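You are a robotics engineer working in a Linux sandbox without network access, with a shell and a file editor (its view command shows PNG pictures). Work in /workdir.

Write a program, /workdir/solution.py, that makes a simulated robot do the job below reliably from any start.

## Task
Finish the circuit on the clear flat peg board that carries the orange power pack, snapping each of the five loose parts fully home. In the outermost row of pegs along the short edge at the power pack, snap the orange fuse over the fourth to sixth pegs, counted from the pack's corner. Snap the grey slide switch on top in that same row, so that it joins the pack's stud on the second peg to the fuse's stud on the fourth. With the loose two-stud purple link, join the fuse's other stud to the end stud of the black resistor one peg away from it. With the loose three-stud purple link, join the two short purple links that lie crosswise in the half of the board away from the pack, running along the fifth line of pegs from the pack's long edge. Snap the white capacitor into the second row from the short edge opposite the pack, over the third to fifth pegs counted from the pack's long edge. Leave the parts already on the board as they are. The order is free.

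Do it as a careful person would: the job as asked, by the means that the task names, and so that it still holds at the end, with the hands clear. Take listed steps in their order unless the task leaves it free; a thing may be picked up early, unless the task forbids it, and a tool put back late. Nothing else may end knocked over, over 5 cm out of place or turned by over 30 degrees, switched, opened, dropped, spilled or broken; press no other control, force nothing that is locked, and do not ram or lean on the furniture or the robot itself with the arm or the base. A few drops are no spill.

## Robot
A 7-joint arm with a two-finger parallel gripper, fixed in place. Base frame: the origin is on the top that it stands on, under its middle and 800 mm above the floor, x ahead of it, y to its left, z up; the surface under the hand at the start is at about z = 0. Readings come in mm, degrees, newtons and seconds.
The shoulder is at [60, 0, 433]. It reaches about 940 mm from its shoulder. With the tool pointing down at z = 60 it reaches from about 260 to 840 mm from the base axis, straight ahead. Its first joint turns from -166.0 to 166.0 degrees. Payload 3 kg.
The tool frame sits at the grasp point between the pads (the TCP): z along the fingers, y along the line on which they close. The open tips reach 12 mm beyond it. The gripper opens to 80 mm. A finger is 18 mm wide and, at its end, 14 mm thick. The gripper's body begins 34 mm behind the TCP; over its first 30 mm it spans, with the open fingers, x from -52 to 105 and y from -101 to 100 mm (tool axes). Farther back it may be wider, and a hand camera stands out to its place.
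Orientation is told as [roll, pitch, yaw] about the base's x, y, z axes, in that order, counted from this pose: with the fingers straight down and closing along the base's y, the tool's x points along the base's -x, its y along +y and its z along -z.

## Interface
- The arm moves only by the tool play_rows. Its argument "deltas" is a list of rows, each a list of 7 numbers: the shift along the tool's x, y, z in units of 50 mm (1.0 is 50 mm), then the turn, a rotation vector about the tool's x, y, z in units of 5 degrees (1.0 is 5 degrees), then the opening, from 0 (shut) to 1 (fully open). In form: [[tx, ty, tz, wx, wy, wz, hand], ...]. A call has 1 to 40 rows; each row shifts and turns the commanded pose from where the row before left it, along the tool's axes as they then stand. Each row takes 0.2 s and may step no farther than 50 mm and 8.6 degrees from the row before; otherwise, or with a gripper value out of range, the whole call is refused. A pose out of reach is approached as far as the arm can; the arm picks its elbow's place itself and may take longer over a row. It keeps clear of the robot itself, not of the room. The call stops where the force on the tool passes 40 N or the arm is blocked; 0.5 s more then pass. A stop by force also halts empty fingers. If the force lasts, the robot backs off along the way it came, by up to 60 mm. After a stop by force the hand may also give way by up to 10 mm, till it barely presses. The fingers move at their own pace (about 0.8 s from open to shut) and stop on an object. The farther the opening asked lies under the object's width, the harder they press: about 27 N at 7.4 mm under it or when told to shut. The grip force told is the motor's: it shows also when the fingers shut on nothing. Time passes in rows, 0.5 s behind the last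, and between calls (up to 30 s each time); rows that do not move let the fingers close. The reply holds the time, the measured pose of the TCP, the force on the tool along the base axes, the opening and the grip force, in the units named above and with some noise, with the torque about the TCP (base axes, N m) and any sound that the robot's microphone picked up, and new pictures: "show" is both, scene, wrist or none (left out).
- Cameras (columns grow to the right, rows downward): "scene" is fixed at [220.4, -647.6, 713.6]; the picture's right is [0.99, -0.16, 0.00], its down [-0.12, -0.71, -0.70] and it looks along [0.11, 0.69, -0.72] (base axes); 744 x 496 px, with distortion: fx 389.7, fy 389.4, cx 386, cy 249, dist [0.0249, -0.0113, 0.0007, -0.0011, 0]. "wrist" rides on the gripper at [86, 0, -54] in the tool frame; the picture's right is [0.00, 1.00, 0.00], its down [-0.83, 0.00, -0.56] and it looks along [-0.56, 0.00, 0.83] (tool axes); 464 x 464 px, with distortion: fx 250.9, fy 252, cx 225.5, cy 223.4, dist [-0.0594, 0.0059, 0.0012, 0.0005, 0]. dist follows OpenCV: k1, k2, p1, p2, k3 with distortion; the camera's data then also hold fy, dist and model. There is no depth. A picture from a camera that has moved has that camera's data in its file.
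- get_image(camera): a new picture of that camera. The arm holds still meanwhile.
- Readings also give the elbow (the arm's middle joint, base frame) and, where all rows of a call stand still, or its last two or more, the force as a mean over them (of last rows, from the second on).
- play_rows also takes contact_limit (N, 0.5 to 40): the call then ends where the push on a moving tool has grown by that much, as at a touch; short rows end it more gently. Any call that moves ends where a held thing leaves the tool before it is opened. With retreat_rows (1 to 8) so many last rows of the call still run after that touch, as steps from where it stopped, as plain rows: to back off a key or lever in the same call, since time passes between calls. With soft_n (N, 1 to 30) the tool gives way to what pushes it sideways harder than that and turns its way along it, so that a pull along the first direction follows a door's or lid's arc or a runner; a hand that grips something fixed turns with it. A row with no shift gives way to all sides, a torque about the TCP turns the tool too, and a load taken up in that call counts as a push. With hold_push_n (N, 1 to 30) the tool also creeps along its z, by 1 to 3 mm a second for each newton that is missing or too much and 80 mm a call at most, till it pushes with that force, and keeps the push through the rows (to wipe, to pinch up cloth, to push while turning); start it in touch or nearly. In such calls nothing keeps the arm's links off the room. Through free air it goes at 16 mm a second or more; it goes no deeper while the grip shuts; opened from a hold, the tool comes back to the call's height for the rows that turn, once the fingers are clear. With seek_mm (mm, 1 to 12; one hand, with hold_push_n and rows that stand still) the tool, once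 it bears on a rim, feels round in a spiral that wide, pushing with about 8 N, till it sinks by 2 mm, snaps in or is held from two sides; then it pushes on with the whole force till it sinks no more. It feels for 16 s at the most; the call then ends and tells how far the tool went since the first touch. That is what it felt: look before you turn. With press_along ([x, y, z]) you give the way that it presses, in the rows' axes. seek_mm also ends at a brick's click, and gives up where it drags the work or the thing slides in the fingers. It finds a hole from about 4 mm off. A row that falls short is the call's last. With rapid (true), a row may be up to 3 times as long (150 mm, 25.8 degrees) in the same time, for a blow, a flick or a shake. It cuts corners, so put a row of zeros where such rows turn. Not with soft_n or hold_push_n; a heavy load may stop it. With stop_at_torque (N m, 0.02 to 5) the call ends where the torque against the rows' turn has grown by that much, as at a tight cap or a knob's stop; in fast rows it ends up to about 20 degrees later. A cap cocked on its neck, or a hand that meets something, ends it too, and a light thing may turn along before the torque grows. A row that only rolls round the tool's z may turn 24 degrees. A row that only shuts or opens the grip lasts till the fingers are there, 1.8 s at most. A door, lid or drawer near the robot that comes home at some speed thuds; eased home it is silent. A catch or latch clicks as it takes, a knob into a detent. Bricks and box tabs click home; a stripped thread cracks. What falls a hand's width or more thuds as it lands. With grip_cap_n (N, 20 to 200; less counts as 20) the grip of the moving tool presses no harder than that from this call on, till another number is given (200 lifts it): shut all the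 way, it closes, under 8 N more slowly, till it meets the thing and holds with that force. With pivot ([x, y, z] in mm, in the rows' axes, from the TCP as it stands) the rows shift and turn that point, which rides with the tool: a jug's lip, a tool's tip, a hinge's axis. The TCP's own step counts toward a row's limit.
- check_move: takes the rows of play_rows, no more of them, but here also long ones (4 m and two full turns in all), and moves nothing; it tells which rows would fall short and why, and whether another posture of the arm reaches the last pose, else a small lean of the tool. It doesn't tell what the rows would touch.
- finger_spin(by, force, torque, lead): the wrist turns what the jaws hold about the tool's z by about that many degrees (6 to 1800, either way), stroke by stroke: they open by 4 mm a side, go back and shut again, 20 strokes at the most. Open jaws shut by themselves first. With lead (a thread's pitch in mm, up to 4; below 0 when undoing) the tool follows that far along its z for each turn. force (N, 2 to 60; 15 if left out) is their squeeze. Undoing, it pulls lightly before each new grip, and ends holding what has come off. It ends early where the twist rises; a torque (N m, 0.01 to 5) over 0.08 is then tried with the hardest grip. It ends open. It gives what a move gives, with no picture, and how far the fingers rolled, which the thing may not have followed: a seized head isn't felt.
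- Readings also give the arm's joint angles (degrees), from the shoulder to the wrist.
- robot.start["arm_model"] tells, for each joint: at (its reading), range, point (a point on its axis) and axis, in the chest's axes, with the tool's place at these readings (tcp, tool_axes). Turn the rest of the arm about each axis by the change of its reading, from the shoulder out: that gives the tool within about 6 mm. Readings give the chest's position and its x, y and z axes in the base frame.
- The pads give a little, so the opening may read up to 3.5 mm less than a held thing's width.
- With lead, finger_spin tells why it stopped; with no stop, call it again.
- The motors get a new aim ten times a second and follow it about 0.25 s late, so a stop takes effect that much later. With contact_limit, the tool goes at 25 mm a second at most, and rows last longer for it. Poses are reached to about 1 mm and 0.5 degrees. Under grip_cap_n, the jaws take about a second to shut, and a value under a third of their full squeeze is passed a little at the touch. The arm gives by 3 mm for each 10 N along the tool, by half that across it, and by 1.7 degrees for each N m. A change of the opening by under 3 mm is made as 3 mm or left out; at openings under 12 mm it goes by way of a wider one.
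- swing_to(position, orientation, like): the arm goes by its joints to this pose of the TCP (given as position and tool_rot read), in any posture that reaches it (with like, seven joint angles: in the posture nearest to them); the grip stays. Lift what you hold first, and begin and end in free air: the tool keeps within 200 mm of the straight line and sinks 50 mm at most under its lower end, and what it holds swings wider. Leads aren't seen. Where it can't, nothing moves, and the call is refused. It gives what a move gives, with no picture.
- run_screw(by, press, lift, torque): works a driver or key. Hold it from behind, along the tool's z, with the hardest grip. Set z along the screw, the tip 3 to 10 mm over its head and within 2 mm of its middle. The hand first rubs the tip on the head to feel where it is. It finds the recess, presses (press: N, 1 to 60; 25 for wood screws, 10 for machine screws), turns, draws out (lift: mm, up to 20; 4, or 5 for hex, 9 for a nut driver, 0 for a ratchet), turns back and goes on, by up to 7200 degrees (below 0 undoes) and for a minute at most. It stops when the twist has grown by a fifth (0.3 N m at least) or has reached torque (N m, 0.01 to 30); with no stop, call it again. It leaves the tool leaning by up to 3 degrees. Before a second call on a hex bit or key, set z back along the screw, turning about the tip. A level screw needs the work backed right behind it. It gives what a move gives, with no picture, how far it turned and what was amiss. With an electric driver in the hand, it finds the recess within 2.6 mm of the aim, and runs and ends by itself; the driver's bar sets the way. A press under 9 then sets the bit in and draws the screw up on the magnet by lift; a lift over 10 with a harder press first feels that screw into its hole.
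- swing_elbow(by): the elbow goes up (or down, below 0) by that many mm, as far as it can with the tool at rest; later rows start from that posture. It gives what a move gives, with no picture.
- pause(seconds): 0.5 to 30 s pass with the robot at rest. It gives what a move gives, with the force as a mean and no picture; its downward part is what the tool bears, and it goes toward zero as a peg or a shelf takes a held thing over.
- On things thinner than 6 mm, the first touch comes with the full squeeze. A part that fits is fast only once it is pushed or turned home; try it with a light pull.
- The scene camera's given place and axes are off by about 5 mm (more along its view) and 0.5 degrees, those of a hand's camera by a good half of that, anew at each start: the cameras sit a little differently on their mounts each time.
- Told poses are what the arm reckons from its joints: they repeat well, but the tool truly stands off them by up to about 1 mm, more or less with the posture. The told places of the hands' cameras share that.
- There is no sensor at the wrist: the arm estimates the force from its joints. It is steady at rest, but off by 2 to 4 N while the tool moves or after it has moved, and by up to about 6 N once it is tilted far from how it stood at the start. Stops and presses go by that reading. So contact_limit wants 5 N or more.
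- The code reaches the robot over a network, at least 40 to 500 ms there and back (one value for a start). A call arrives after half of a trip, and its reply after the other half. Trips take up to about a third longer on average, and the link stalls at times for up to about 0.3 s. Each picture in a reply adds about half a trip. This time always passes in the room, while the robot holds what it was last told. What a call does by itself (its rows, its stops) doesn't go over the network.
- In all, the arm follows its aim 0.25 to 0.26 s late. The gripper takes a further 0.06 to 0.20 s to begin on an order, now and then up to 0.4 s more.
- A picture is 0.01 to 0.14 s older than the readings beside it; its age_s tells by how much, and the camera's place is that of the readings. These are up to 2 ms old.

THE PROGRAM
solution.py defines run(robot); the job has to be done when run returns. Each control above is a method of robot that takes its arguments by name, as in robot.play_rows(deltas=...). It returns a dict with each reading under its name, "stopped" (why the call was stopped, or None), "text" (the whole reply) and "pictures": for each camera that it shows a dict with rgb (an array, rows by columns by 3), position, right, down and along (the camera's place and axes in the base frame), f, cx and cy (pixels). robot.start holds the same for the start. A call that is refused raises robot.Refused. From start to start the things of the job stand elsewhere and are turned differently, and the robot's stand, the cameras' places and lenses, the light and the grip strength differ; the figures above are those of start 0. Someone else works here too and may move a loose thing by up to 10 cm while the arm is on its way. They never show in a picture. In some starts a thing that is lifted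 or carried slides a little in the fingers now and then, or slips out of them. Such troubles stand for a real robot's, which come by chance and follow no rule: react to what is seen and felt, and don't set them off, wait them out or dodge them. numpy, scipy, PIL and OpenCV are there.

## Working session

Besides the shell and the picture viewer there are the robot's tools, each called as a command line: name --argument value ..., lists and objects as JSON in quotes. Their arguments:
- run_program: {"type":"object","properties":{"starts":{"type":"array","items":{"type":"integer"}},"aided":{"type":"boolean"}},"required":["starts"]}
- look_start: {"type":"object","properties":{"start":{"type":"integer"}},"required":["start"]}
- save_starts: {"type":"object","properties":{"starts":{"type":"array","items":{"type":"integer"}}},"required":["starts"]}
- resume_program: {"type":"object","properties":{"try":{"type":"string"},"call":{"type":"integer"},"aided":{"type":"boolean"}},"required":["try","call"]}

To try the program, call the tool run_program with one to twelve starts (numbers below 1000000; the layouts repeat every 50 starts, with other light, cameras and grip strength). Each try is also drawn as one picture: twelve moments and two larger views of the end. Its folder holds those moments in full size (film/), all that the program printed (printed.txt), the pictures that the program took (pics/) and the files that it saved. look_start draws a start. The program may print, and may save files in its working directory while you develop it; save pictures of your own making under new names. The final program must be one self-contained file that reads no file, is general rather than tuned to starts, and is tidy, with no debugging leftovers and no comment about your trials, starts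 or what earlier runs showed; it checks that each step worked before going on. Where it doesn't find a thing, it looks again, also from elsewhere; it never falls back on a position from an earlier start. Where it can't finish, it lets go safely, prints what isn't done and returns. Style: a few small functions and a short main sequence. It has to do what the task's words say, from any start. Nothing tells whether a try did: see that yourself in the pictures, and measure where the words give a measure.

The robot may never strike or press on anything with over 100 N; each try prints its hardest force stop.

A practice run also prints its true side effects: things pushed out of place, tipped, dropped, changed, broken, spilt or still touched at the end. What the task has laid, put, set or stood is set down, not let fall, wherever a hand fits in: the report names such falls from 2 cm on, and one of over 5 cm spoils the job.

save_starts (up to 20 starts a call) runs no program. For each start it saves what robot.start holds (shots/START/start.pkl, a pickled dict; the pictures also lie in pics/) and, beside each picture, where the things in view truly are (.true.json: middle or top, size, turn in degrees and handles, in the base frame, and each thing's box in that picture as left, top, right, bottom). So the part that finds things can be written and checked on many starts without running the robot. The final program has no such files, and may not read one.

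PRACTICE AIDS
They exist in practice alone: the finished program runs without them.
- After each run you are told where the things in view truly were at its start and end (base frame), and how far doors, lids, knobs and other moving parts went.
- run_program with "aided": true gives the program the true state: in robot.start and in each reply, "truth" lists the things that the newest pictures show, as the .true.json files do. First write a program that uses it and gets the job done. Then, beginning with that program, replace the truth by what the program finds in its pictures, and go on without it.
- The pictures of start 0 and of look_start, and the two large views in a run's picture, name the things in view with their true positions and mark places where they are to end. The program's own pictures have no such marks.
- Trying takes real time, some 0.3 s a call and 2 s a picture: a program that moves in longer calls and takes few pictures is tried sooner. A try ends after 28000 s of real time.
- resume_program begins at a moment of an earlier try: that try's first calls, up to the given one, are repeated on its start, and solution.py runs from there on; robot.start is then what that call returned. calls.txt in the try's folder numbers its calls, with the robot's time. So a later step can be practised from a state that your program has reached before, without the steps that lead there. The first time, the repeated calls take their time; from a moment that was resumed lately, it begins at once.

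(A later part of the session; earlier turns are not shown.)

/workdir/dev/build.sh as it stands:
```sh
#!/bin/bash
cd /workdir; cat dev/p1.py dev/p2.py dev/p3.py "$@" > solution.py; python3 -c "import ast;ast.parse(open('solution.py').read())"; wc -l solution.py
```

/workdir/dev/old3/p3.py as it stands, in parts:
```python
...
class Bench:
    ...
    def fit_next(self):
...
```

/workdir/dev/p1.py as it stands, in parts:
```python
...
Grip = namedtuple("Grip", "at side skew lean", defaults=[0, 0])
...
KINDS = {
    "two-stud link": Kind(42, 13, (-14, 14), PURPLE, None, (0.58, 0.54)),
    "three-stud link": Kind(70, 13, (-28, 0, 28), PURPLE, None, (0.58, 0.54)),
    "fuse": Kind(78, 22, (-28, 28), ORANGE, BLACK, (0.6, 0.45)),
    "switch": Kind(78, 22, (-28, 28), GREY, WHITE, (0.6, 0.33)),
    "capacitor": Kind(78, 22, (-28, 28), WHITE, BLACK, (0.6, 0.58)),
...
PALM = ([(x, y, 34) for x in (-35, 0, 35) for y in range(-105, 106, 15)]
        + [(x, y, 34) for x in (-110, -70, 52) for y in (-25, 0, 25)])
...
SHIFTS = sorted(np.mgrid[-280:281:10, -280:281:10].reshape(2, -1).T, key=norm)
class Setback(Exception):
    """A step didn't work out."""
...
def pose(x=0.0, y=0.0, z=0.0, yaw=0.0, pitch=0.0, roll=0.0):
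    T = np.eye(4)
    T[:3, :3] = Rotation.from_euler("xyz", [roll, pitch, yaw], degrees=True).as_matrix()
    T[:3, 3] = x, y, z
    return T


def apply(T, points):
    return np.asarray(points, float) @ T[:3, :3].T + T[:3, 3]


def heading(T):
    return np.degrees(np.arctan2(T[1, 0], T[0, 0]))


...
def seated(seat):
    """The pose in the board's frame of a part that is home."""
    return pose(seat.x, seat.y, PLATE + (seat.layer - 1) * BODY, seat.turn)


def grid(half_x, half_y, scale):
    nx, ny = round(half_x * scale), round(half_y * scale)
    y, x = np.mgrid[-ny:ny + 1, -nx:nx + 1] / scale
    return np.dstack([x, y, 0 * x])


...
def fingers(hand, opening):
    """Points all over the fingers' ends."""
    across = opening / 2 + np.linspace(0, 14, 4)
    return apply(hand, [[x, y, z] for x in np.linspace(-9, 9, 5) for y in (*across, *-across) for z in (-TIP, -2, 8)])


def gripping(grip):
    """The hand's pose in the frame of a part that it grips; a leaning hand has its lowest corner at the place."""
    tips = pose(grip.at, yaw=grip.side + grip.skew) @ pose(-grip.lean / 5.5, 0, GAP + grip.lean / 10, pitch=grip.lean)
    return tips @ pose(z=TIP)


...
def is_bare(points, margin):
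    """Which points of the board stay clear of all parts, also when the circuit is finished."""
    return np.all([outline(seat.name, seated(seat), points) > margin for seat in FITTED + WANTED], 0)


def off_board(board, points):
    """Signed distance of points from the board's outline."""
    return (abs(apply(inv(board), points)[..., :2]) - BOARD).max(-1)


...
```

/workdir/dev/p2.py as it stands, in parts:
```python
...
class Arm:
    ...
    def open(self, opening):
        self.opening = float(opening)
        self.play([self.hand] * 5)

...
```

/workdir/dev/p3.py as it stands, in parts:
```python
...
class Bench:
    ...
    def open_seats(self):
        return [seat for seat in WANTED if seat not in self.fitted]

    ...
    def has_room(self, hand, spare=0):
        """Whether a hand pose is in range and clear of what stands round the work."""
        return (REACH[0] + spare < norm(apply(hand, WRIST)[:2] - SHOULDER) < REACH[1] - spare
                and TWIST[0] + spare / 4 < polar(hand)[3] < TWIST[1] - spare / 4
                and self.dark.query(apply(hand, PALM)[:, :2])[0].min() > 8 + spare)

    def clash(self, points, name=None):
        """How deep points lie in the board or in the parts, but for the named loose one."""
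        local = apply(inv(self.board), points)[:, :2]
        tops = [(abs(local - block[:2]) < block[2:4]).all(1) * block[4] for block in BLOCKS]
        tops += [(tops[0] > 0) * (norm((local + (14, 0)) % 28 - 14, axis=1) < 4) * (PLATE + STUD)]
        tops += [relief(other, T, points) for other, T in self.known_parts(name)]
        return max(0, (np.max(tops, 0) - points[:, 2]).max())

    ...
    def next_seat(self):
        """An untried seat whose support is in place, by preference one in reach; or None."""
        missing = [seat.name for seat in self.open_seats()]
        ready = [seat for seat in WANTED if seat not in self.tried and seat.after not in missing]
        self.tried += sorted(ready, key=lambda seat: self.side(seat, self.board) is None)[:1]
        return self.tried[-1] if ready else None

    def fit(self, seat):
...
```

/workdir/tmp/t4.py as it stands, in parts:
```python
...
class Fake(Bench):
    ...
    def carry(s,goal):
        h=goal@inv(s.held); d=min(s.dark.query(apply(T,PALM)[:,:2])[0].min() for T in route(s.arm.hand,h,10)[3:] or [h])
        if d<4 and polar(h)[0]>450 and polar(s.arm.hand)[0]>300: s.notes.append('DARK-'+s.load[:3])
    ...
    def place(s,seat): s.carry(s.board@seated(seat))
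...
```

```bash
cd /workdir; cat dev/p2.py; cat dev/dbg.py; cat dev/x2.py
```

```text
# Moving

def polar(T):
    """A hand pose about the shoulder: distance, bearing, height, twist, pitch and roll."""
    x, y = T[:2, 3] - SHOULDER
    bearing = np.degrees(np.arctan2(y, x))
    roll, pitch, yaw = Rotation.from_matrix(T[:3, :3]).as_euler("xyz", degrees=True)
    return np.array([np.hypot(x, y), bearing, T[2, 3], wrap(yaw - bearing, np.mean(TWIST)), pitch, roll])


def from_polar(distance, bearing, height, twist=0.0, pitch=0.0, roll=0.0):
    return pose(*SHOULDER, yaw=bearing) @ pose(distance, 0, height, twist, pitch, roll)


def route(start, goal, step=35.0):
    """Hand poses from start to goal that curve round the robot and keep the wrist in its range."""
    first, last = polar(start), polar(goal)
    change = last - first
    length = norm([change[0], change[2], np.radians(change[1]) * max(first[0], last[0])])
    turn = abs(change[1] + change[3]) + norm(change[4:])
    count = int(max(length / step, turn / 7)) + 1
    return [from_polar(*(first + change * (i + 1) / count)) for i in range(count)]


def at_height(T, height):
    return pose(z=height - T[2, 3]) @ T


def perch(T, height=150, twist=None):
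    """The upright hand pose high above a pose, or as near to that as the arm reaches."""
    distance, bearing, _, own_twist, _, _ = polar(T)
    return from_polar(np.clip(distance, 355, 730), bearing, height, own_twist if twist is None else twist)


def pressings(point, shift):
    """Hand poses that can press on a point all along a shift, leaning where it is too near or too far."""
    near, far = sorted(norm(point[:2] + part * shift - SHOULDER) for part in (0, 1))
    bearing = polar(pose(*point[:2] + shift / 2))[1]
    if far > 735:
        ways = [(175, np.interp(far, [735, 800], [0, 16]))]
    elif near < 315:
        ways = [(0, np.interp(near, [200, 315], [28, 0]))]
    else:
        ways = [(twist, 0) for twist in (0, 90, 175, -85)]
    return [pose(*point, bearing + twist, lean) @ pose(-min(lean, 8), 0, TIP) for twist, lean in ways]


class Arm:
    def __init__(self, robot):
        self.robot, self.reply = robot, robot.start
        self.opening = 80.0
        self.latched = 0

    @property
    def hand(self):
        return pose(*self.reply["position"], *self.reply["tool_rot"][::-1])

    @property
    def force(self):
        return np.array(self.reply["force"], float)

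    def rows(self, path):
        tool = np.diag([-1.0, 1, -1, 1])
        steps = [tool @ inv(start) @ end @ tool for start, end in zip([self.hand] + path, path)]
        turns = [Rotation.from_matrix(step[:3, :3]).as_rotvec(degrees=True) for step in steps]
        return [np.r_[step[:3, 3] / 50, turn / 5, self.opening / 80].tolist() for step, turn in zip(steps, turns)]

    def play(self, path, **options):
        """Runs through hand poses, counting the parts heard to latch and unlatch; gives why the arm stopped early, or None."""
        rows = self.rows(path)
        for i in range(0, len(rows), 40):
            self.reply = self.robot.play_rows(deltas=rows[i:i + 40], **options)
            sounds = "".join(re.findall(r"heard:.*", self.reply["text"]))
            self.latched += sounds.count("snap") - sounds.count("pop")
            if self.reply["stopped"]:
                break
        return self.reply["stopped"]

    def move(self, goal, within=3.0):
        """Goes to a pose and corrects what is left of the error."""
        ends = np.array([[-30, 0, 0], [30, 0, 0]])
        for _ in range(4):
            stopped = self.play(route(self.hand, goal) + [goal])
            if stopped:
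                raise Setback(stopped)
            error = abs(apply(self.hand, ends) - apply(goal, ends)).max()
            if error < within:
                return
        if error > 5:
            raise Setback("a pose is out of reach")

    def rise(self, height=SAFE):
        if self.hand[2, 3] < height - 3:
            self.move(at_height(self.hand, height), within=5.0)

    def swing(self, goal):
        """Goes from one perch to another by the joints, which keeps the elbow upright; gives whether it has."""
        _, bearing, _, twist, _, _ = polar(goal)
        try:
            self.reply = self.robot.swing_to(position=goal[:3, 3].tolist(), orientation=[0, 0, float(heading(goal))],
                                             like=[float(bearing), 20, 0, 130, 0, 30, float(-twist)])
        except self.robot.Refused:
            return False
        return not self.reply["stopped"]

    def leave_mast(self):
        """Comes away from the stand's mast. If the forearm lies round it, the hand passes behind it and rises first."""
        _, bearing, height, _, _, _ = polar(self.hand)
        detour = [(480, bearing, height), (480, 170, height)] + [(400, 180, 500, 0, -15), (330, 180, 650, 0, -30)] * 4
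        while bearing > 90 and not self.swing(from_polar(480, 80, 280)) and detour:
            self.play(route(self.hand, from_polar(*detour.pop(0))))

    def soar(self, goal):
        """Takes the empty hand to a perch."""
        self.rise()
        if self.hand[2, 3] < 135:
            self.move(perch(self.hand), within=5.0)
        if not self.swing(goal):
            self.move(goal, within=5.0)

    def approach(self, goal, opening):
        """Takes the empty hand down to a pose from the perch above it."""
        self.soar(perch(goal))
        self.opening = float(opening)
        self.travel(goal, SAFE)

    def travel(self, goal, height):
        """Goes to a pose by way of a height."""
        self.rise(height)
        self.move(at_height(goal, max(height, goal[2, 3])), within=5.0)
        if goal[2, 3] < height:
            self.move(goal, within=2.0)

    def touch(self, goal):
        """Creeps toward a pose till the hand meets something; gives whether it has."""
        return bool(self.play(route(self.hand, goal, 1.0), contact_limit=6.5))

    def open(self, opening):
        self.opening = float(opening)
        self.play([self.hand] * 5)

    def press(self, goal, aslant):
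        """Pushes down toward a pose till a snap or 28 N, then eases off. Aslant is the sideways share of the push."""
        rest, latched, sunk = self.force, self.latched, np.zeros(3)
        self.touch(goal)
        for _ in range(25):
            push = self.force - rest
            if self.latched > latched or push[2] > 28:
                break
            step = np.append(0.2 * (push[:2] + aslant * push[2]), -1.5)
            sunk += step
            self.play([pose(*step) @ self.hand] * 2)
        eased = pose(*-sunk) @ self.hand
        self.play(route(self.hand, eased, 4.0) + [pose(z=15) @ eased])

    def drag(self, start, shift):
        """Presses the fingers down at a pose and slides what lies there over the table."""
        self.move(pose(z=14) @ start)
        if not self.touch(pose(z=-5) @ start):
            raise Setback("there was nothing to slide")
        self.play([self.hand] * 5, hold_push_n=13)
        self.play([pose(*shift * part) @ self.hand for part in np.linspace(0, 1, int(norm(shift) / 5) + 2)])
        self.rise()


# ---- development log (never in the final program)
import pickle, sys, traceback
np.set_printoptions(suppress=True, linewidth=170, precision=2)
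_log = []
def L(*a): _log.append(" ".join(str(x) for x in a))
def P(T): return np.array([*T[:3, 3], *Rotation.from_matrix(T[:3, :3]).as_euler("xyz", degrees=True)[::-1]]).round(2)
def _who():
    f = sys._getframe(2); out = []
    while f and f.f_code.co_name != "run" and len(out) < 4:
        if f.f_code.co_name not in ("play", "<genexpr>", "<listcomp>", "w"): out.append(f.f_code.co_name)
        f = f.f_back
    return "/".join(out[::-1])
_KEYS = ('t','position','tool_rot','force','moment','gripper_width','grip_force','joint angles','elbow','chest position','chest axes')
class Spy:
    def __init__(s, r): s.r = r; s.start = r.start; s.Refused = r.Refused; s.n = 0; s.last = r.start
    def __getattr__(s, k):
        def call(**kw):
            s.n += 1
            o = getattr(s.r, k)(**kw)
            if k == "get_image":
                pickle.dump({"pic": o["pictures"][kw["camera"]], "truth": o.get("truth"), "read": {x: s.last[x] for x in _KEYS}}, open(f"v{s.n:03d}.pkl", "wb"))
                L(f"#{s.n} {_who()} PIC", kw["camera"])
                for x in o.get("truth") or []:
                    if x["name"] in ("circuit board", "slide switch module", "fuse module", "capacitor module", "upper medium link") and TRUTH: L("      T", x["name"], x.get("centre"), x.get("yaw"), x.get("tilt"))
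            elif "position" in o:
                s.last = o
                extra = [l[:160] for l in o["text"].split("\n") if l.split(":")[0] not in _KEYS and not l.startswith(("joints allow", "truth", "stopped"))]
                L(f"#{s.n} {_who()} t{o['t']}", o["position"], o["tool_rot"], "F", o["force"], "w", o["gripper_width"], o["grip_force"], (o["stopped"] or "")[:100], *extra)
            else:
                L(f"#{s.n} {_who()}", k, o["text"][:400])
            return o
        return call
TRUTH = False
_refine = refine
def refine(views, parts, T, freedom, plays, mount_freedom=np.zeros(6)):
    out, agree = _refine(views, parts, T, freedom, plays, mount_freedom)
    if len(views) == 1 or len(parts) > 1: L("   refine", parts[0][0] if len(parts) == 1 else "board", P(out), "d", P(inv(T) @ out), [f"{a.sum()}/{len(a)}" for a in agree], P(inv(views[0].told) @ views[0].camera) if np.any(mount_freedom) else "")
    return out, agree
_recognise = recognise
def recognise(view, name, *a):
    out = _recognise(view, name, *a)
    if out: L("   seen", name, [(round(float(s), 2), P(T)[:4].round().tolist()) for s, T in out])
    return out
_search_board = Bench.search_board
def search_board(self, name):
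    _search_board(self, name)
    L("   ON BOARD", name, P(self.loose[name]) if name in self.loose else None, "rel", P(inv(self.board) @ self.loose[name]) if name in self.loose else None)
Bench.search_board = search_board
_pick = Bench.pick
def pick(self, name, T, grip):
    L("   PICK", name, tuple(grip), "trouble", round(self.trouble(name, T, grip), 1))
    _pick(self, name, T, grip)
Bench.pick = pick
def _init(self, *a):
    Exception.__init__(self, *a); L("!! SETBACK", *a); print("#", _spy.n, end=" ")
Setback.__init__ = _init
_run = run
def run(robot):
    global _spy
    _spy = Spy(robot)
    try: _run(_spy)
    except Exception: L(traceback.format_exc()); print(traceback.format_exc()[-600:])
    finally: open("log.txt", "w").write("\n".join(_log) + "\n")

# ---- development: lets each part go once over the board
_place = Bench.place
_dropped = set()
def place(self, seat):
    if seat.name in _dropped: return _place(self, seat)
    _dropped.add(seat.name); arm = self.arm
    rng = np.random.default_rng(int(abs(arm.robot.start["position"][0]) * 10) + len(_dropped))
    home = self.board @ seated(seat); now = arm.hand
    way = [T @ self.held for T in route(now, at_height(home @ inv(self.held), now[2, 3]), 5)]
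    way = [T for T in way if off_board(self.board, T[:3, 3]) < 25]
    goal = way[rng.integers(len(way))]
    self.carry(goal)
    arm.open(50)
    L("   DROPPED at", P(inv(self.board) @ goal))
    arm.open(0)
    raise Setback("test drop")
Bench.place = place

_locate = Bench.locate
_lost = set()
def locate(self, name):
    if name in _lost: raise SystemExit
    try: return _locate(self, name)
    except Setback as e:
        if "in sight" in str(e): _lost.add(name)
        raise
Bench.locate = locate
_persist = Bench.persist
def persist(self, step, *args):
    try: return _persist(self, step, *args)
    except SystemExit: return False
Bench.persist = persist
Bench.search = (lambda f: lambda self, names, first=(): f(self, names, first))(Bench.search)
```

```bash
cd /workdir; cat dev/p3.py
```

```text
# The job

class Bench:
    """The arm, and what it knows of the board and the loose parts."""

    def __init__(self, robot):
        self.arm = Arm(robot)
        self.start = None
        self.mount = np.eye(4)
        self.board = None
        self.dark = None
        self.slid = np.zeros(2)
        self.fitted = list(FITTED)
        self.loose = {}
        self.tried = []
        self.missed = []
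        self.load = self.held = None

    def parts(self):
        return [(seat.name, seated(seat)) for seat in self.fitted]

    def known_parts(self, but=None):
        """The fitted and the loose parts with their poses on the table."""
        return ([(name, self.board @ place) for name, place in self.parts()]
                + [(name, T) for name, T in self.loose.items() if name != but])

    def open_seats(self):
        return [seat for seat in WANTED if seat not in self.fitted]

    # Looking

    def look(self):
        return View(self.arm.robot.get_image(camera="wrist")["pictures"]["wrist"], self.mount)

    def look_from(self, T, height, twist):
        self.arm.soar(perch(T, height, twist))
        return self.look()

    def look_round(self, T, height, spread=0):
        """Views from four sides, one after the other."""
        twists = (-90, 0, 90, 180) if polar(self.arm.hand)[3] < 45 else (180, 90, 0, -90)
        return (self.look_from(T @ pose(yaw=-twist) @ pose(spread), height, twist) for twist in twists)

    def track_board(self, view):
        """Updates the board's pose from a view; gives whether the view bears it out."""
        board, (agree,) = refine([view], self.parts(), self.board, (3, 3, 0, 1, 0, 0), (4, 2))
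        if agree.sum() < max(3, 0.6 * len(agree)):
            return False
        self.board = board
        return True

    def check_board(self, view):
        if not self.track_board(view):
            self.find_board([self.board])
            raise Setback("the board has moved")

    def find_board(self, places):
        for place in places:
            for view in self.look_round(place, 270):
                for _, rough in spot(view, "board", 12)[:2]:
                    board, (agree,) = refine([view], self.parts(), rough, (10, 10, 0, 5, 0, 0), (7, 3))
                    if agree.sum() >= max(12, 0.7 * len(agree)):
                        self.board = board
                        return
        raise Setback("the board isn't in sight")

    def survey(self):
        """Finds the board, calibrates the hand's camera on it, and maps what stands round it."""
        self.arm.leave_mast()
        self.start = self.arm.hand
        scene = View(self.arm.robot.get_image(camera="scene")["pictures"]["scene"], on_hand=False)
        self.find_board([T for _, T in spot(scene, "board", 12) if polar(T)[0] < 950][:3] + [self.start])
        high = list(self.look_round(self.board, 270))
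        views = high + list(self.look_round(self.board, 140, spread=45))
        self.board, agree = refine(views, self.parts(), self.board, (5, 5, 0, 2, 0, 0), (7, 3, 2), (5, 5, 5, 0.5, 0.5, 0.5))
        if any(marks.sum() < 0.5 * len(marks) - 2 for marks in agree):
            raise Setback("the views of the board disagree")
        self.mount = inv(views[0].told) @ views[0].camera
        self.dark = cKDTree(dark_places(high, self.board)[:, :2])
        names = {seat.name for seat in WANTED}
        for view in high:
            self.note_parts(view, names - set(self.loose))
        self.search(names)

    def on_table(self, name, T):
        return off_board(self.board, spine(name, T)).min() > KINDS[name].width / 2

    def note_parts(self, view, names):
        """Notes where named parts lie on the table. Half a long link looks like a short one, so the links compete."""
        links = {name for name in KINDS if "link" in name}
        hits = [(score + 0.08 * (name == "three-stud link"), name, T)
                for name in sorted(names | (links if links & names else set()))
                for score, T in recognise(view, name, lambda T: self.on_table(name, T))]
        for score, name, T in sorted(hits, key=lambda hit: hit[0]):
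            if name in names and not any(rival > score and norm(other[:2, 3] - T[:2, 3]) < 25 for rival, _, other in hits):
                self.loose[name] = T

    def search(self, names, first=()):
        """Looks round from above all that is known, then round the board, till the named parts are found."""
        ring = [self.board @ pose(yaw=turn) @ pose(280) for turn in range(0, 360, 45)]
        ring = [T for T in sorted(ring, key=lambda T: polar(T)[0]) if self.dark.query(T[:2, 3])[0] > 130]
        visited = []
        while names - set(self.loose):
            places = [T for T in (*first, *self.loose.values(), self.start, *ring, self.board)
                      if all(norm(T[:2, 3] - other[:2, 3]) > 90 for other in visited)]
            if not places:
                return
            visited.append(places[0])
            for view in self.look_round(places[0], 240):
                self.note_parts(view, names - set(self.loose))
                if not names - set(self.loose):
                    return

    def is_known(self, name, T):
        """Whether what looks like the named part at T is rather a like part that is known to lie there."""
        return any(KINDS[other].width == KINDS[name].width and outline(other, place, T[:3, 3]) < 0
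                   and abs(T[:3, 0] @ place[:3, 1]) < 0.3 for other, place in self.known_parts())

    def search_board(self, name):
        """Seeks a loose part on the board or against it, where it may lie tilted, from four sides at once."""
        views = list(self.look_round(self.board, 240))
        self.check_board(views[0])
        fits = [refine(views, [(name, pose())], at_height(T, 8), (10, 10, 10, 10, 20, 0), (9, 6, 4, 2))[0]
                for view in views for _, T in spot(view, name, 14)
                if off_board(self.board, T[:3, 3]) < 60 and not self.is_known(name, T)]
        for T in sorted(fits, key=lambda T: likeness(views, name, T)):
            if likeness(views, name, T) > 0.46 and not self.is_known(name, T):
                self.loose[name] = T

    def locate(self, name):
        """The rough pose of a loose part, freshly seen."""
        last = [self.loose.pop(name)] if name in self.loose else []
        if last:
            self.note_parts(self.look_from(last[0], 150, 90), {name})
        if name not in self.loose:
            self.search_board(name)
        self.search({name}, last)
        if name not in self.loose:
            raise Setback(f"the {name} isn't in sight")
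        return self.loose[name]

    def track_part(self, view, name, T, freedom, plays):
        view.mask(name, T, True)
        T, (agree,) = refine([view], [(name, pose())], T, freedom, plays)
        if agree.sum() < len(marks(name)) - (2 if KINDS[name].ink else 1):
            raise Setback(f"the {name} isn't where it was expected")
        return T

    # Planning

    def has_room(self, hand, spare=0):
        """Whether a hand pose is in range and clear of what stands round the work."""
        return (REACH[0] + spare < norm(apply(hand, WRIST)[:2] - SHOULDER) < REACH[1] - spare
                and TWIST[0] + spare / 4 < polar(hand)[3] < TWIST[1] - spare / 4
                and self.dark.query(apply(hand, PALM)[:, :2])[0].min() > 8 + spare)

    def clash(self, points, name=None):
        """How deep points lie in the board or in the parts, but for the named loose one."""
        local = apply(inv(self.board), points)[:, :2]
        tops = [(abs(local - block[:2]) < block[2:4]).all(1) * block[4] for block in BLOCKS]
        tops += [(tops[0] > 0) * (norm((local + (14, 0)) % 28 - 14, axis=1) < 4) * (PLATE + STUD)]
        tops += [relief(other, T, points) for other, T in self.known_parts(name)]
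        return max(0, (np.max(tops, 0) - points[:, 2]).max())

    def trouble(self, name, T, grip):
        """How much speaks against a grip on a part that lies at T; 0 if nothing does."""
        hand = T @ gripping(grip)
        distance = norm(apply(hand, WRIST)[:2] - SHOULDER)
        return (abs(distance - np.clip(distance, *REACH)) + 100 * (not TWIST[0] < polar(hand)[3] < TWIST[1])
                + 10 * (not self.has_room(hand))
                + 3 * self.clash(np.vstack([fingers(hand, opening_for(name, grip)), apply(hand, PALM)]), name))

    def side(self, seat, board, spare=0):
        """The way round in which the hand can serve a seat, or None. At 180 the camera is away from the pack."""
        for side in (180, 0):
            if all(self.has_room(board @ seated(seat) @ pose(at, yaw=side), spare) for at in {seat.grip, 0}):
                return side

    def sweep(self, shift):
        """The board's poses along a shift."""
        return [pose(*shift * part) @ self.board for part in np.linspace(0, 1, 12)]

    def in_the_way(self, shift):
        return [name for name, T in self.loose.items()
                if min(off_board(board, spine(name, T)).min() for board in self.sweep(shift)[1:]) < 25]

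    def board_can_slide(self, shift):
        rim = grid(*BOARD, 0.08).reshape(-1, 3)
        gaps = [self.dark.query(apply(board, rim)[:, :2])[0].min() for board in self.sweep(shift)]
        return min(gaps) > min(gaps[0] - 3, 14) and self.handle(shift) is not None

    def handle(self, shift):
        """The hand pose on a bare place, nearest the board's middle, by which the board can be slid; or None."""
        for place in HANDLES[is_bare(HANDLES, 15)]:
            for hand in pressings(apply(self.board, place), shift):
                if (self.has_room(hand) and self.has_room(pose(*shift) @ hand) and not self.clash(apply(hand, PALM))
                        and is_bare(fingers(inv(self.board) @ hand, 0), 6).all()):
                    return hand

    def plan_slide(self, groups):
        """A short shift of the board, past few loose parts, that brings one of the groups of seats into reach."""
        for seats in groups:
            shifts = (shift for shift in SHIFTS if all(self.side(seat, pose(*shift) @ self.board, 16) is not None for seat in seats))
            for shift in sorted(islice(shifts, 300), key=lambda shift: norm(shift) + 80 * len(self.in_the_way(shift))):
                if self.board_can_slide(shift):
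                    return shift
        raise Setback("the board can't be brought into reach")

    def free_place(self, boards):
        """The nearest place where the held part has bare table all round, clear of some poses of the board too."""
        now = self.arm.hand @ self.held
        margin = grid(KINDS[self.load].length / 2 + 35, 45, 0.1).reshape(-1, 3)
        for shift in SHIFTS:
            T = pose(*now[:2, 3] + shift, yaw=heading(now))
            hands = [T @ gripping(Grip(0, side)) for side in (0, 180)]
            if (any(self.has_room(hand, 30) and not self.clash(apply(hand, PALM)) for hand in hands)
                    and self.has_room(T @ inv(self.held)) and not self.clash(apply(T @ inv(self.held), PALM))
                    and not self.clash(apply(T, margin), self.load)
                    and all(off_board(board, apply(T, margin)).min() > 0 for board in boards)):
                return T
        raise Setback(f"there is no room for the {self.load}")

    # Sliding

    def slide_board(self, shift):
        hand = self.handle(shift)
        if hand is None:
            raise Setback("the board has no place to slide it by")
        self.arm.approach(pose(z=60) @ hand, 80)
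        self.check_board(self.look())
        self.arm.open(0)
        before = self.board
        try:
            self.arm.drag(hand, shift)
        finally:
            self.find_board([self.arm.hand, before])
            self.slid += self.board[:2, 3] - before[:2, 3]

    def bring_in_reach(self, seat):
        """Slides the board, if need be, till the hand can serve a seat; gives the way round in which it can."""
        if self.side(seat, self.board) is None:
            shift = self.plan_slide([self.open_seats(), [seat]])
            for name in self.in_the_way(shift):
                self.move_aside(name, self.locate(name), self.sweep(shift))
            self.slide_board(shift)
        if self.side(seat, self.board) is None:
            raise Setback("the board didn't slide far enough")
        return self.side(seat, self.board)

    def return_board(self):
        """Slides the board back to where it stood."""
        if norm(self.slid) > 15:
            self.slide_board(-self.slid)
        if norm(self.slid) > 15:
            raise Setback("the board isn't back in its place")

    # Handling

    def pick(self, name, T, grip):
        """Grips a loose part and lifts it. The hand looks twice on the way down, or else feels its way."""
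        arm, hold = self.arm, gripping(grip)
        arm.approach(T @ hold @ pose(z=45), opening_for(name, grip))
        if self.on_table(name, T) and not self.clash(fingers(T @ hold, arm.opening), name):
            for height, plays in ((12, (5, 2)), (6, (2,))):
                T = at_height(self.track_part(self.look(), name, T, (5, 5, 0.5, 5, 0, 0), plays), 0)
                arm.move(T @ hold @ pose(z=height), 1.0)
        else:
            arm.move(T @ hold @ pose(z=24), 1.0)
        arm.touch(pose(z=-0.6) @ T @ hold)
        short = (arm.hand - T @ hold)[2, 3]
        if short > 2.5 + 0.5 * len(self.missed):
            raise Setback(f"the fingers met something beside the {name}")
        arm.open(0)
        if abs(arm.reply["gripper_width"] + 1 - KINDS[name].width) > 3:
            arm.open(opening_for(name, grip))
            raise Setback(f"the {name} isn't in the fingers")
        self.load, self.held = name, inv(pose(z=short) @ gripping(grip._replace(skew=0)))
        arm.move(pose(z=CARRY - spine(name, T)[:, 2].min()) @ arm.hand)

    def release(self):
        self.loose[self.load] = self.arm.hand @ self.held
        self.arm.open(KINDS[self.load].width + 4)
        self.load = None
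        self.arm.move(pose(z=25) @ self.arm.hand)

    def carry(self, goal):
        """Takes the held part to above a pose, as low as the pack and its lead allow."""
        hand = at_height(goal, CARRY) @ inv(self.held)
        width = KINDS[self.load].width
        load = apply(self.held, grid(KINDS[self.load].length / 2 + 10, width / 2 + 20, 0.1).reshape(-1, 3))
        way = route(at_height(self.arm.hand, hand[2, 3]), hand, 10)
        self.arm.travel(hand, hand[2, 3] + max(self.clash(apply(T, np.vstack([load, PALM])), self.load) for T in way))

    def place(self, seat):
        """Sets the held part on its seat, guided by the marks on the part and on the board."""
        arm, name = self.arm, seat.name
        self.carry(self.board @ seated(seat))
        for height, follow_board in ((7, self.check_board), (4, self.track_board)):
            view = self.look()
            view.mask(name, arm.hand @ self.held, False)
            follow_board(view)
            self.held = inv(arm.hand) @ self.track_part(view, name, arm.hand @ self.held, (2, 1, 0.5, 1, 1, 0), (4, 2))
            goal = self.board @ seated(seat) @ inv(self.held)
            arm.move(pose(z=height) @ goal, 0.6)
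        arm.touch(pose(z=-2) @ goal)
        self.release()

    def miss(self, seat):
        """How far the points of the part at a seat lie beside their places."""
        view = self.look()
        self.track_board(view)
        home = self.board @ seated(seat)
        T = self.track_part(view, seat.name, home @ pose(z=1), (2, 2, 0.5, 2, 1, 0), (3, 2))
        return (spine(seat.name, T) - spine(seat.name, home))[:, :2]

    def snap(self, seat, side, latched):
        """Presses a seated part at its middle till so many parts are latched. The fingers stand astride a slider."""
        arm = self.arm
        for _ in range(5):
            miss = self.miss(seat)
            if norm(miss, axis=1).max() > 2.5:
                raise Setback(f"the {seat.name} lies beside its seat")
            top = self.board @ seated(seat) @ pose(z=BODY + TIP, yaw=side)
            arm.open(13 if seat.name == "switch" else 0)
            arm.move(pose(z=20) @ top)
            arm.move(pose(z=8) @ top, 0.7)
            arm.press(pose(z=-3) @ top, -0.35 * miss.mean(0) / max(norm(miss.mean(0)), 0.8))
            if arm.latched >= latched:
                return
            arm.open(KINDS[seat.name].width + 8)
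        raise Setback(f"the {seat.name} didn't snap home")

    def lay_aside(self, boards=()):
        """Sets the held part down on the bare table."""
        T = self.free_place(boards)
        self.carry(T)
        self.arm.move(pose(z=12) @ T @ inv(self.held))
        self.arm.touch(pose(z=-6) @ T @ inv(self.held))
        self.release()

    def draw_clear(self, name, T):
        """Slides a part that lies against the board away from it, with a finger on either side of its middle."""
        local = apply(inv(self.board), T[:3, 3])[:2]
        axis = np.argmax(abs(local) - BOARD)
        hands = [pose(*T[:2, 3], T[2, 3] + BODY + TIP, heading(T) + side) for side in (-90, 90)]
        hand = max(hands, key=lambda hand: self.has_room(hand) - self.clash(apply(hand, PALM)))
        self.arm.approach(pose(z=40) @ hand, 22)
        self.arm.drag(hand, 40 * np.sign(local[axis]) * self.board[:2, axis])

    def move_aside(self, name, T, boards=()):
        """Takes a part to a free place by the plainest good grip, rather one unlike those that have just missed it."""
        grip = min(grips(name), key=lambda grip: (
            self.trouble(name, T, grip) + 0.02 * (abs(grip.at) + grip.lean) + 0.1 * abs(grip.skew)
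            + 5 * sum(abs(grip.at - other.at) + abs(grip.skew - other.skew) < 8 for other in self.missed)))
        if off_board(self.board, T[:3, 3]) > 0 and self.clash(fingers(T @ gripping(grip), opening_for(name, grip)), name) > 1:
            return self.draw_clear(name, T)
        self.missed.append(grip)
        self.pick(name, T, grip)
        self.missed.clear()
        self.lay_aside(boards)

    def fetch(self, name, found, grip):
        """Picks a loose part up, after moving it if it can't be gripped that way where it was found."""
        for _ in range(4):
            for T in sorted((found, found @ pose(yaw=180)), key=lambda T: abs(polar(T @ gripping(grip))[3] - 45)):
                if self.on_table(name, T) and not self.trouble(name, T, grip):
                    return self.pick(name, T, grip)
            self.move_aside(name, found)
            found = self.locate(name)
        raise Setback(f"the {name} can't be brought into reach")

    def next_seat(self):
        """An untried seat whose support is in place, by preference one in reach; or None."""
        missing = [seat.name for seat in self.open_seats()]
        ready = [seat for seat in WANTED if seat not in self.tried and seat.after not in missing]
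        self.tried += sorted(ready, key=lambda seat: self.side(seat, self.board) is None)[:1]
        return self.tried[-1] if ready else None

    def fit(self, seat):
        side = self.bring_in_reach(seat)
        latched = min(self.arm.latched, len(self.fitted) - len(FITTED))
        found, home = self.locate(seat.name), self.board @ seated(seat)
        if apart(seat.name, found, home) > 2:
            self.fetch(seat.name, found, Grip(seat.grip, side))
            self.place(seat)
        else:
            self.arm.approach(home @ pose(z=40, yaw=side), KINDS[seat.name].width + 8)
        self.snap(seat, side, latched + 1)
        self.fitted.append(seat)
        del self.loose[seat.name]

    def free_hand(self):
        """Lays aside a part that is still held, or notes where it slipped out; then lifts the hand."""
        self.arm.play([self.arm.hand])
        if self.load and self.arm.reply["gripper_width"] > 4:
            self.lay_aside()
        elif self.load:
            self.loose[self.load], self.load = self.arm.hand, None
        self.arm.rise()

    def persist(self, step, *args):
        """Tries a step till it works, each time with a free hand; gives whether it has."""
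        for _ in range(TRIES):
            try:
                self.free_hand()
                step(*args)
                return True
            except (Setback, self.arm.robot.Refused) as setback:
                print("Setback:", setback)
        return False


def run(robot):
    bench = Bench(robot)
    if bench.persist(bench.survey):
        while seat := bench.next_seat():
            bench.persist(bench.fit, seat)
        if not bench.persist(bench.return_board):
            print("Not done: the board isn't back where it stood.")
    bench.persist(bench.arm.rise, 150)
    for seat in WANTED:
        print(f"Snapped home: the {seat.name}." if seat in bench.fitted else f"Not done: the {seat.name} isn't snapped home.")
```

```bash
cd /workdir; python3 - <<'E'
import re
p='dev/p3.py'; s=open(p).read()
old=s[s.index("    def free_place(self, boards):"):s.index("    # Sliding")]
new='''    def is_handy(self, T):
        """Whether the upright hand has room to grip a part that lies about at T, anywhere along it."""
        places = [T @ pose(x, y) for x in (-30, 30) for y in (-8, 8)]
        return any(all(self.is_free(place @ gripping(Grip(0, side)), 15) for place in places) for side in (0, 180))

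    def free_place(self, boards):
        """The nearest handy place where the held part has bare table all round, clear of some poses of the board too."""
        now = self.arm.hand @ self.held
        margin = grid(KINDS[self.load].length / 2 + 35, 45, 0.1).reshape(-1, 3)
        for shift in SHIFTS:
            T = pose(*now[:2, 3] + shift, yaw=heading(now))
            if (all(off_board(board, apply(T, margin)).min() > 0 for board in (self.board, *boards))
                    and self.is_free(T @ inv(self.held)) and self.is_handy(T) and not self.clash(apply(T, margin), self.load)):
                return T
        raise Setback(f"there is no room for the {self.load}")

'''
s=s.replace(old,new)
s=s.replace('''    def trouble(self, name, T, grip):''','''    def is_free(self, hand, spare=0):
        """Whether a hand pose has room, and the gripper's body is clear of the board's pack and lead too."""
        return self.has_room(hand, spare) and not self.clash(apply(hand, PALM))

    def trouble(self, name, T, grip):''')
s=s.replace('''                if (self.has_room(hand) and self.has_room(pose(*shift) @ hand) and not self.clash(apply(hand, PALM))
                        and is_bare(fingers(inv(self.board) @ hand, 0), 6).all()):''','''                if self.is_free(hand) and self.has_room(pose(*shift) @ hand) and is_bare(fingers(inv(self.board) @ hand, 0), 6).all():''')
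open(p,'w').write(s)
E
dev/build.sh dev/dbg.py; cat tmp/t4.py | head -60; ls runs | tail -8; ls shots | wc -l
```

```text
1076 solution.py
exec(open('/workdir/dev/load.py').read())
import time
REF={'three-stud link':(270,-50,0),'two-stud link':(270,70,0),'switch':(400,170,90),'fuse':(480,170,90),'capacitor':(560,170,90)}
g=np.mgrid[-300:1100:10,-700:500:10].reshape(2,-1).T.astype(float)
class Fake(Bench):
    def __init__(s, W, board):   # W: table frame in base frame
        s.W=W; s.arm=type('A',(),{'latched':0})(); s.board=board; s.slid=np.zeros(2); s.fitted=list(FITTED); s.tries=Counter(); s.notes=[]
        s.loose={n:W@pose(x,y,0,a) for n,(x,y,a) in REF.items()}
        x,y=g.T; m=((x>=770)&(y>-210)&(y<150))|(x>870)|(y<-555)
        D=apply(W,np.c_[g[m],0*x[m]])[:,:2]
        ped=np.mgrid[-150:135:10,-130:131:10].reshape(2,-1).T
        s.dark=cKDTree(np.vstack([D,ped]))
    def locate(s,n): return s.loose[n]
    def slide_board(s,shift):
        h=s.handle(shift); assert h is not None, 'no handle'
        s.notes.append(f'B{int(norm(shift))}/l{polar(h)[4]:.0f}/o{norm(h[:2,3]-s.board[:2,3]):.0f}'); s.board=pose(*shift)@s.board; s.slid=s.slid+shift
    def pick(s,n,T,grip):
        tr=s.trouble(n,T,grip); s.arm.hand=T@gripping(grip); s.load=n; s.held=inv(gripping(grip._replace(skew=0))); s.last=(grip,tr)
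    def carry(s,goal):
        h=goal@inv(s.held); d=min(s.dark.query(apply(T,PALM)[:,:2])[0].min() for T in route(s.arm.hand,h,10)[3:] or [h])
        if d<4 and polar(h)[0]>450 and polar(s.arm.hand)[0]>300: s.notes.append('DARK-'+s.load[:3])
    def lay_aside(s,boards=()):
        T=s.free_place(boards); s.carry(T); g,tr=s.last
        s.notes.append(f'{"push" if len(boards) else "aside"}-{s.load[:3]}{int(norm((T-s.loose[s.load])[:2,3]))}({g.at:.0f},{g.skew},{g.lean}{f",T{tr:.0f}" if tr else ""})'); s.loose[s.load]=T
        x,y=apply(inv(s.W),T[:3,3])[:2]
        if x<230 or y<-400 or y>260: s.notes.append(f'AT({x:.0f},{y:.0f})')
    def place(s,seat): s.carry(s.board@seated(seat))
    def snap(s,seat,side,l):
        if side==0: s.notes.append(seat.name[:3]+'@0')
def sim(W,B):
    f=Fake(W,B); t=time.time()
    try:
        while f.open_seats(): f.fit_next()
        f.return_board()
    except (Setback,AssertionError) as e: f.notes.append('FAIL '+str(e))
    return ' '.join(f.notes)+f' ({time.time()-t:.0f}s)'
stands=[]
for s in range(20):
    R,t=geo.tframe(s); W=pose(*t,0,np.degrees(np.arctan2(R[1,0],R[0,0]))); stands.append(W)
if len(sys.argv)<2:
    for s in range(20): print(s,sim(stands[s],true_board(s)),flush=True)
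else:
    rng=np.random.default_rng(int(sys.argv[1])); n=0
    while n<int(sys.argv[2]):
        k=rng.integers(20); W=stands[k]; b=(rng.uniform(340,630),rng.uniform(-295,0),0,rng.uniform(-180,180)); B=W@pose(*b)
        f=Fake(W,B)
        if polar(B)[0]>830 or polar(B)[0]<280 or min(off_board(B,spine(a,T)).min() for a,T in f.loose.items())<20 or f.dark.query(apply(B,grid(*BOARD,.08).reshape(-1,3))[:,:2])[0].min()<10: continue
        n+=1; r=sim(W,B)
        if 'FAIL' in r or 'DARK' in r or 'AT(' in r or r.count('B')>2: print(k,np.round(b),r,flush=True)
030_start9
031_start13
031_start16
031_start9
032_start10
032_start13
032_start16
032_start9
40
```

```bash
cd /workdir; python3 - <<'E'
p='tmp/t4.py'; s=open(p).read()
s=s.replace("s.tries=Counter()","s.tried=[]; s.missed=[]")
s=s.replace("        while f.open_seats(): f.fit_next()\n","        while seat:=f.next_seat(): f.fit(seat)\n")
s=s.replace("s.board=board; s.slid","s.load=None; s.board=board; s.slid")
s=s.replace("    def place(s,seat): s.carry(s.board@seated(seat))","    def place(s,seat): s.carry(s.board@seated(seat)); s.loose[seat.name]=s.board@seated(seat)")
open(p,'w').write(s)
E
cat dev/load.py; time python3 tmp/t4.py
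```

```text
import sys, os
sys.path.insert(0, '/workdir/dev')
exec("".join(open(f'/workdir/dev/p{i}.py').read() for i in (1, 2, 3)))
import geo, pickle
np.set_printoptions(suppress=True, linewidth=170, precision=2)
def P(T): return np.array([*T[:3, 3], *Rotation.from_matrix(T[:3, :3]).as_euler("xyz", degrees=True)[::-1]]).round(2)
def true_board(s):
    b = [x for x in geo.things(s) if x['name'] == 'circuit board'][0]
    return pose(*b['centre'][:2], 0, b['yaw'])
0 aside-two130(3,0,24) aside-thr178(0,0,32) (1s)
1 B44/l0/o69 B44/l0/o69 (1s)
2 aside-two78(0,0,12) aside-thr136(0,0,32) B70/l0/o69 B70/l0/o69 (1s)
3 push-cap100(0,20,24) B80/l0/o91 B80/l0/o91 (1s)
4 B196/l10/o93 B196/l10/o93 (1s)
5 cap@0 B166/l0/o56 fus@0 swi@0 B166/l0/o56 (1s)
6 aside-cap120(0,20,24) AT(510,280) B162/l14/o71 B162/l14/o71 (2s)
7 B117/l4/o63 aside-thr120(0,0,24) B117/l4/o63 (1s)
8 B142/l1/o56 B142/l1/o56 (1s)
9 aside-two130(3,0,24) aside-thr136(0,0,32) thr@0 (1s)
10 aside-two111(0,0,24) aside-thr120(0,0,32) (1s)
11 B136/l0/o91 B136/l0/o91 (1s)
12 aside-thr169(0,0,32) B70/l0/o56 aside-two108(0,0,24) B70/l0/o56 (2s)
13 thr@0 (0s)
14 push-thr133(0,0,0) AT(199,63) B160/l8/o90 aside-cap64(0,20,24) B160/l8/o90 (1s)
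15 aside-two111(0,0,24) aside-thr120(0,0,32) (1s)
16 aside-thr58(0,0,12) (0s)
17 aside-two113(0,0,24) aside-thr210(0,0,32) (1s)
18 B70/l0/o91 B70/l0/o91 (0s)
19 aside-two108(0,0,24) aside-thr169(0,0,32) (1s)
real	0m19.744s
user	0m19.860s
sys	0m0.052s
```

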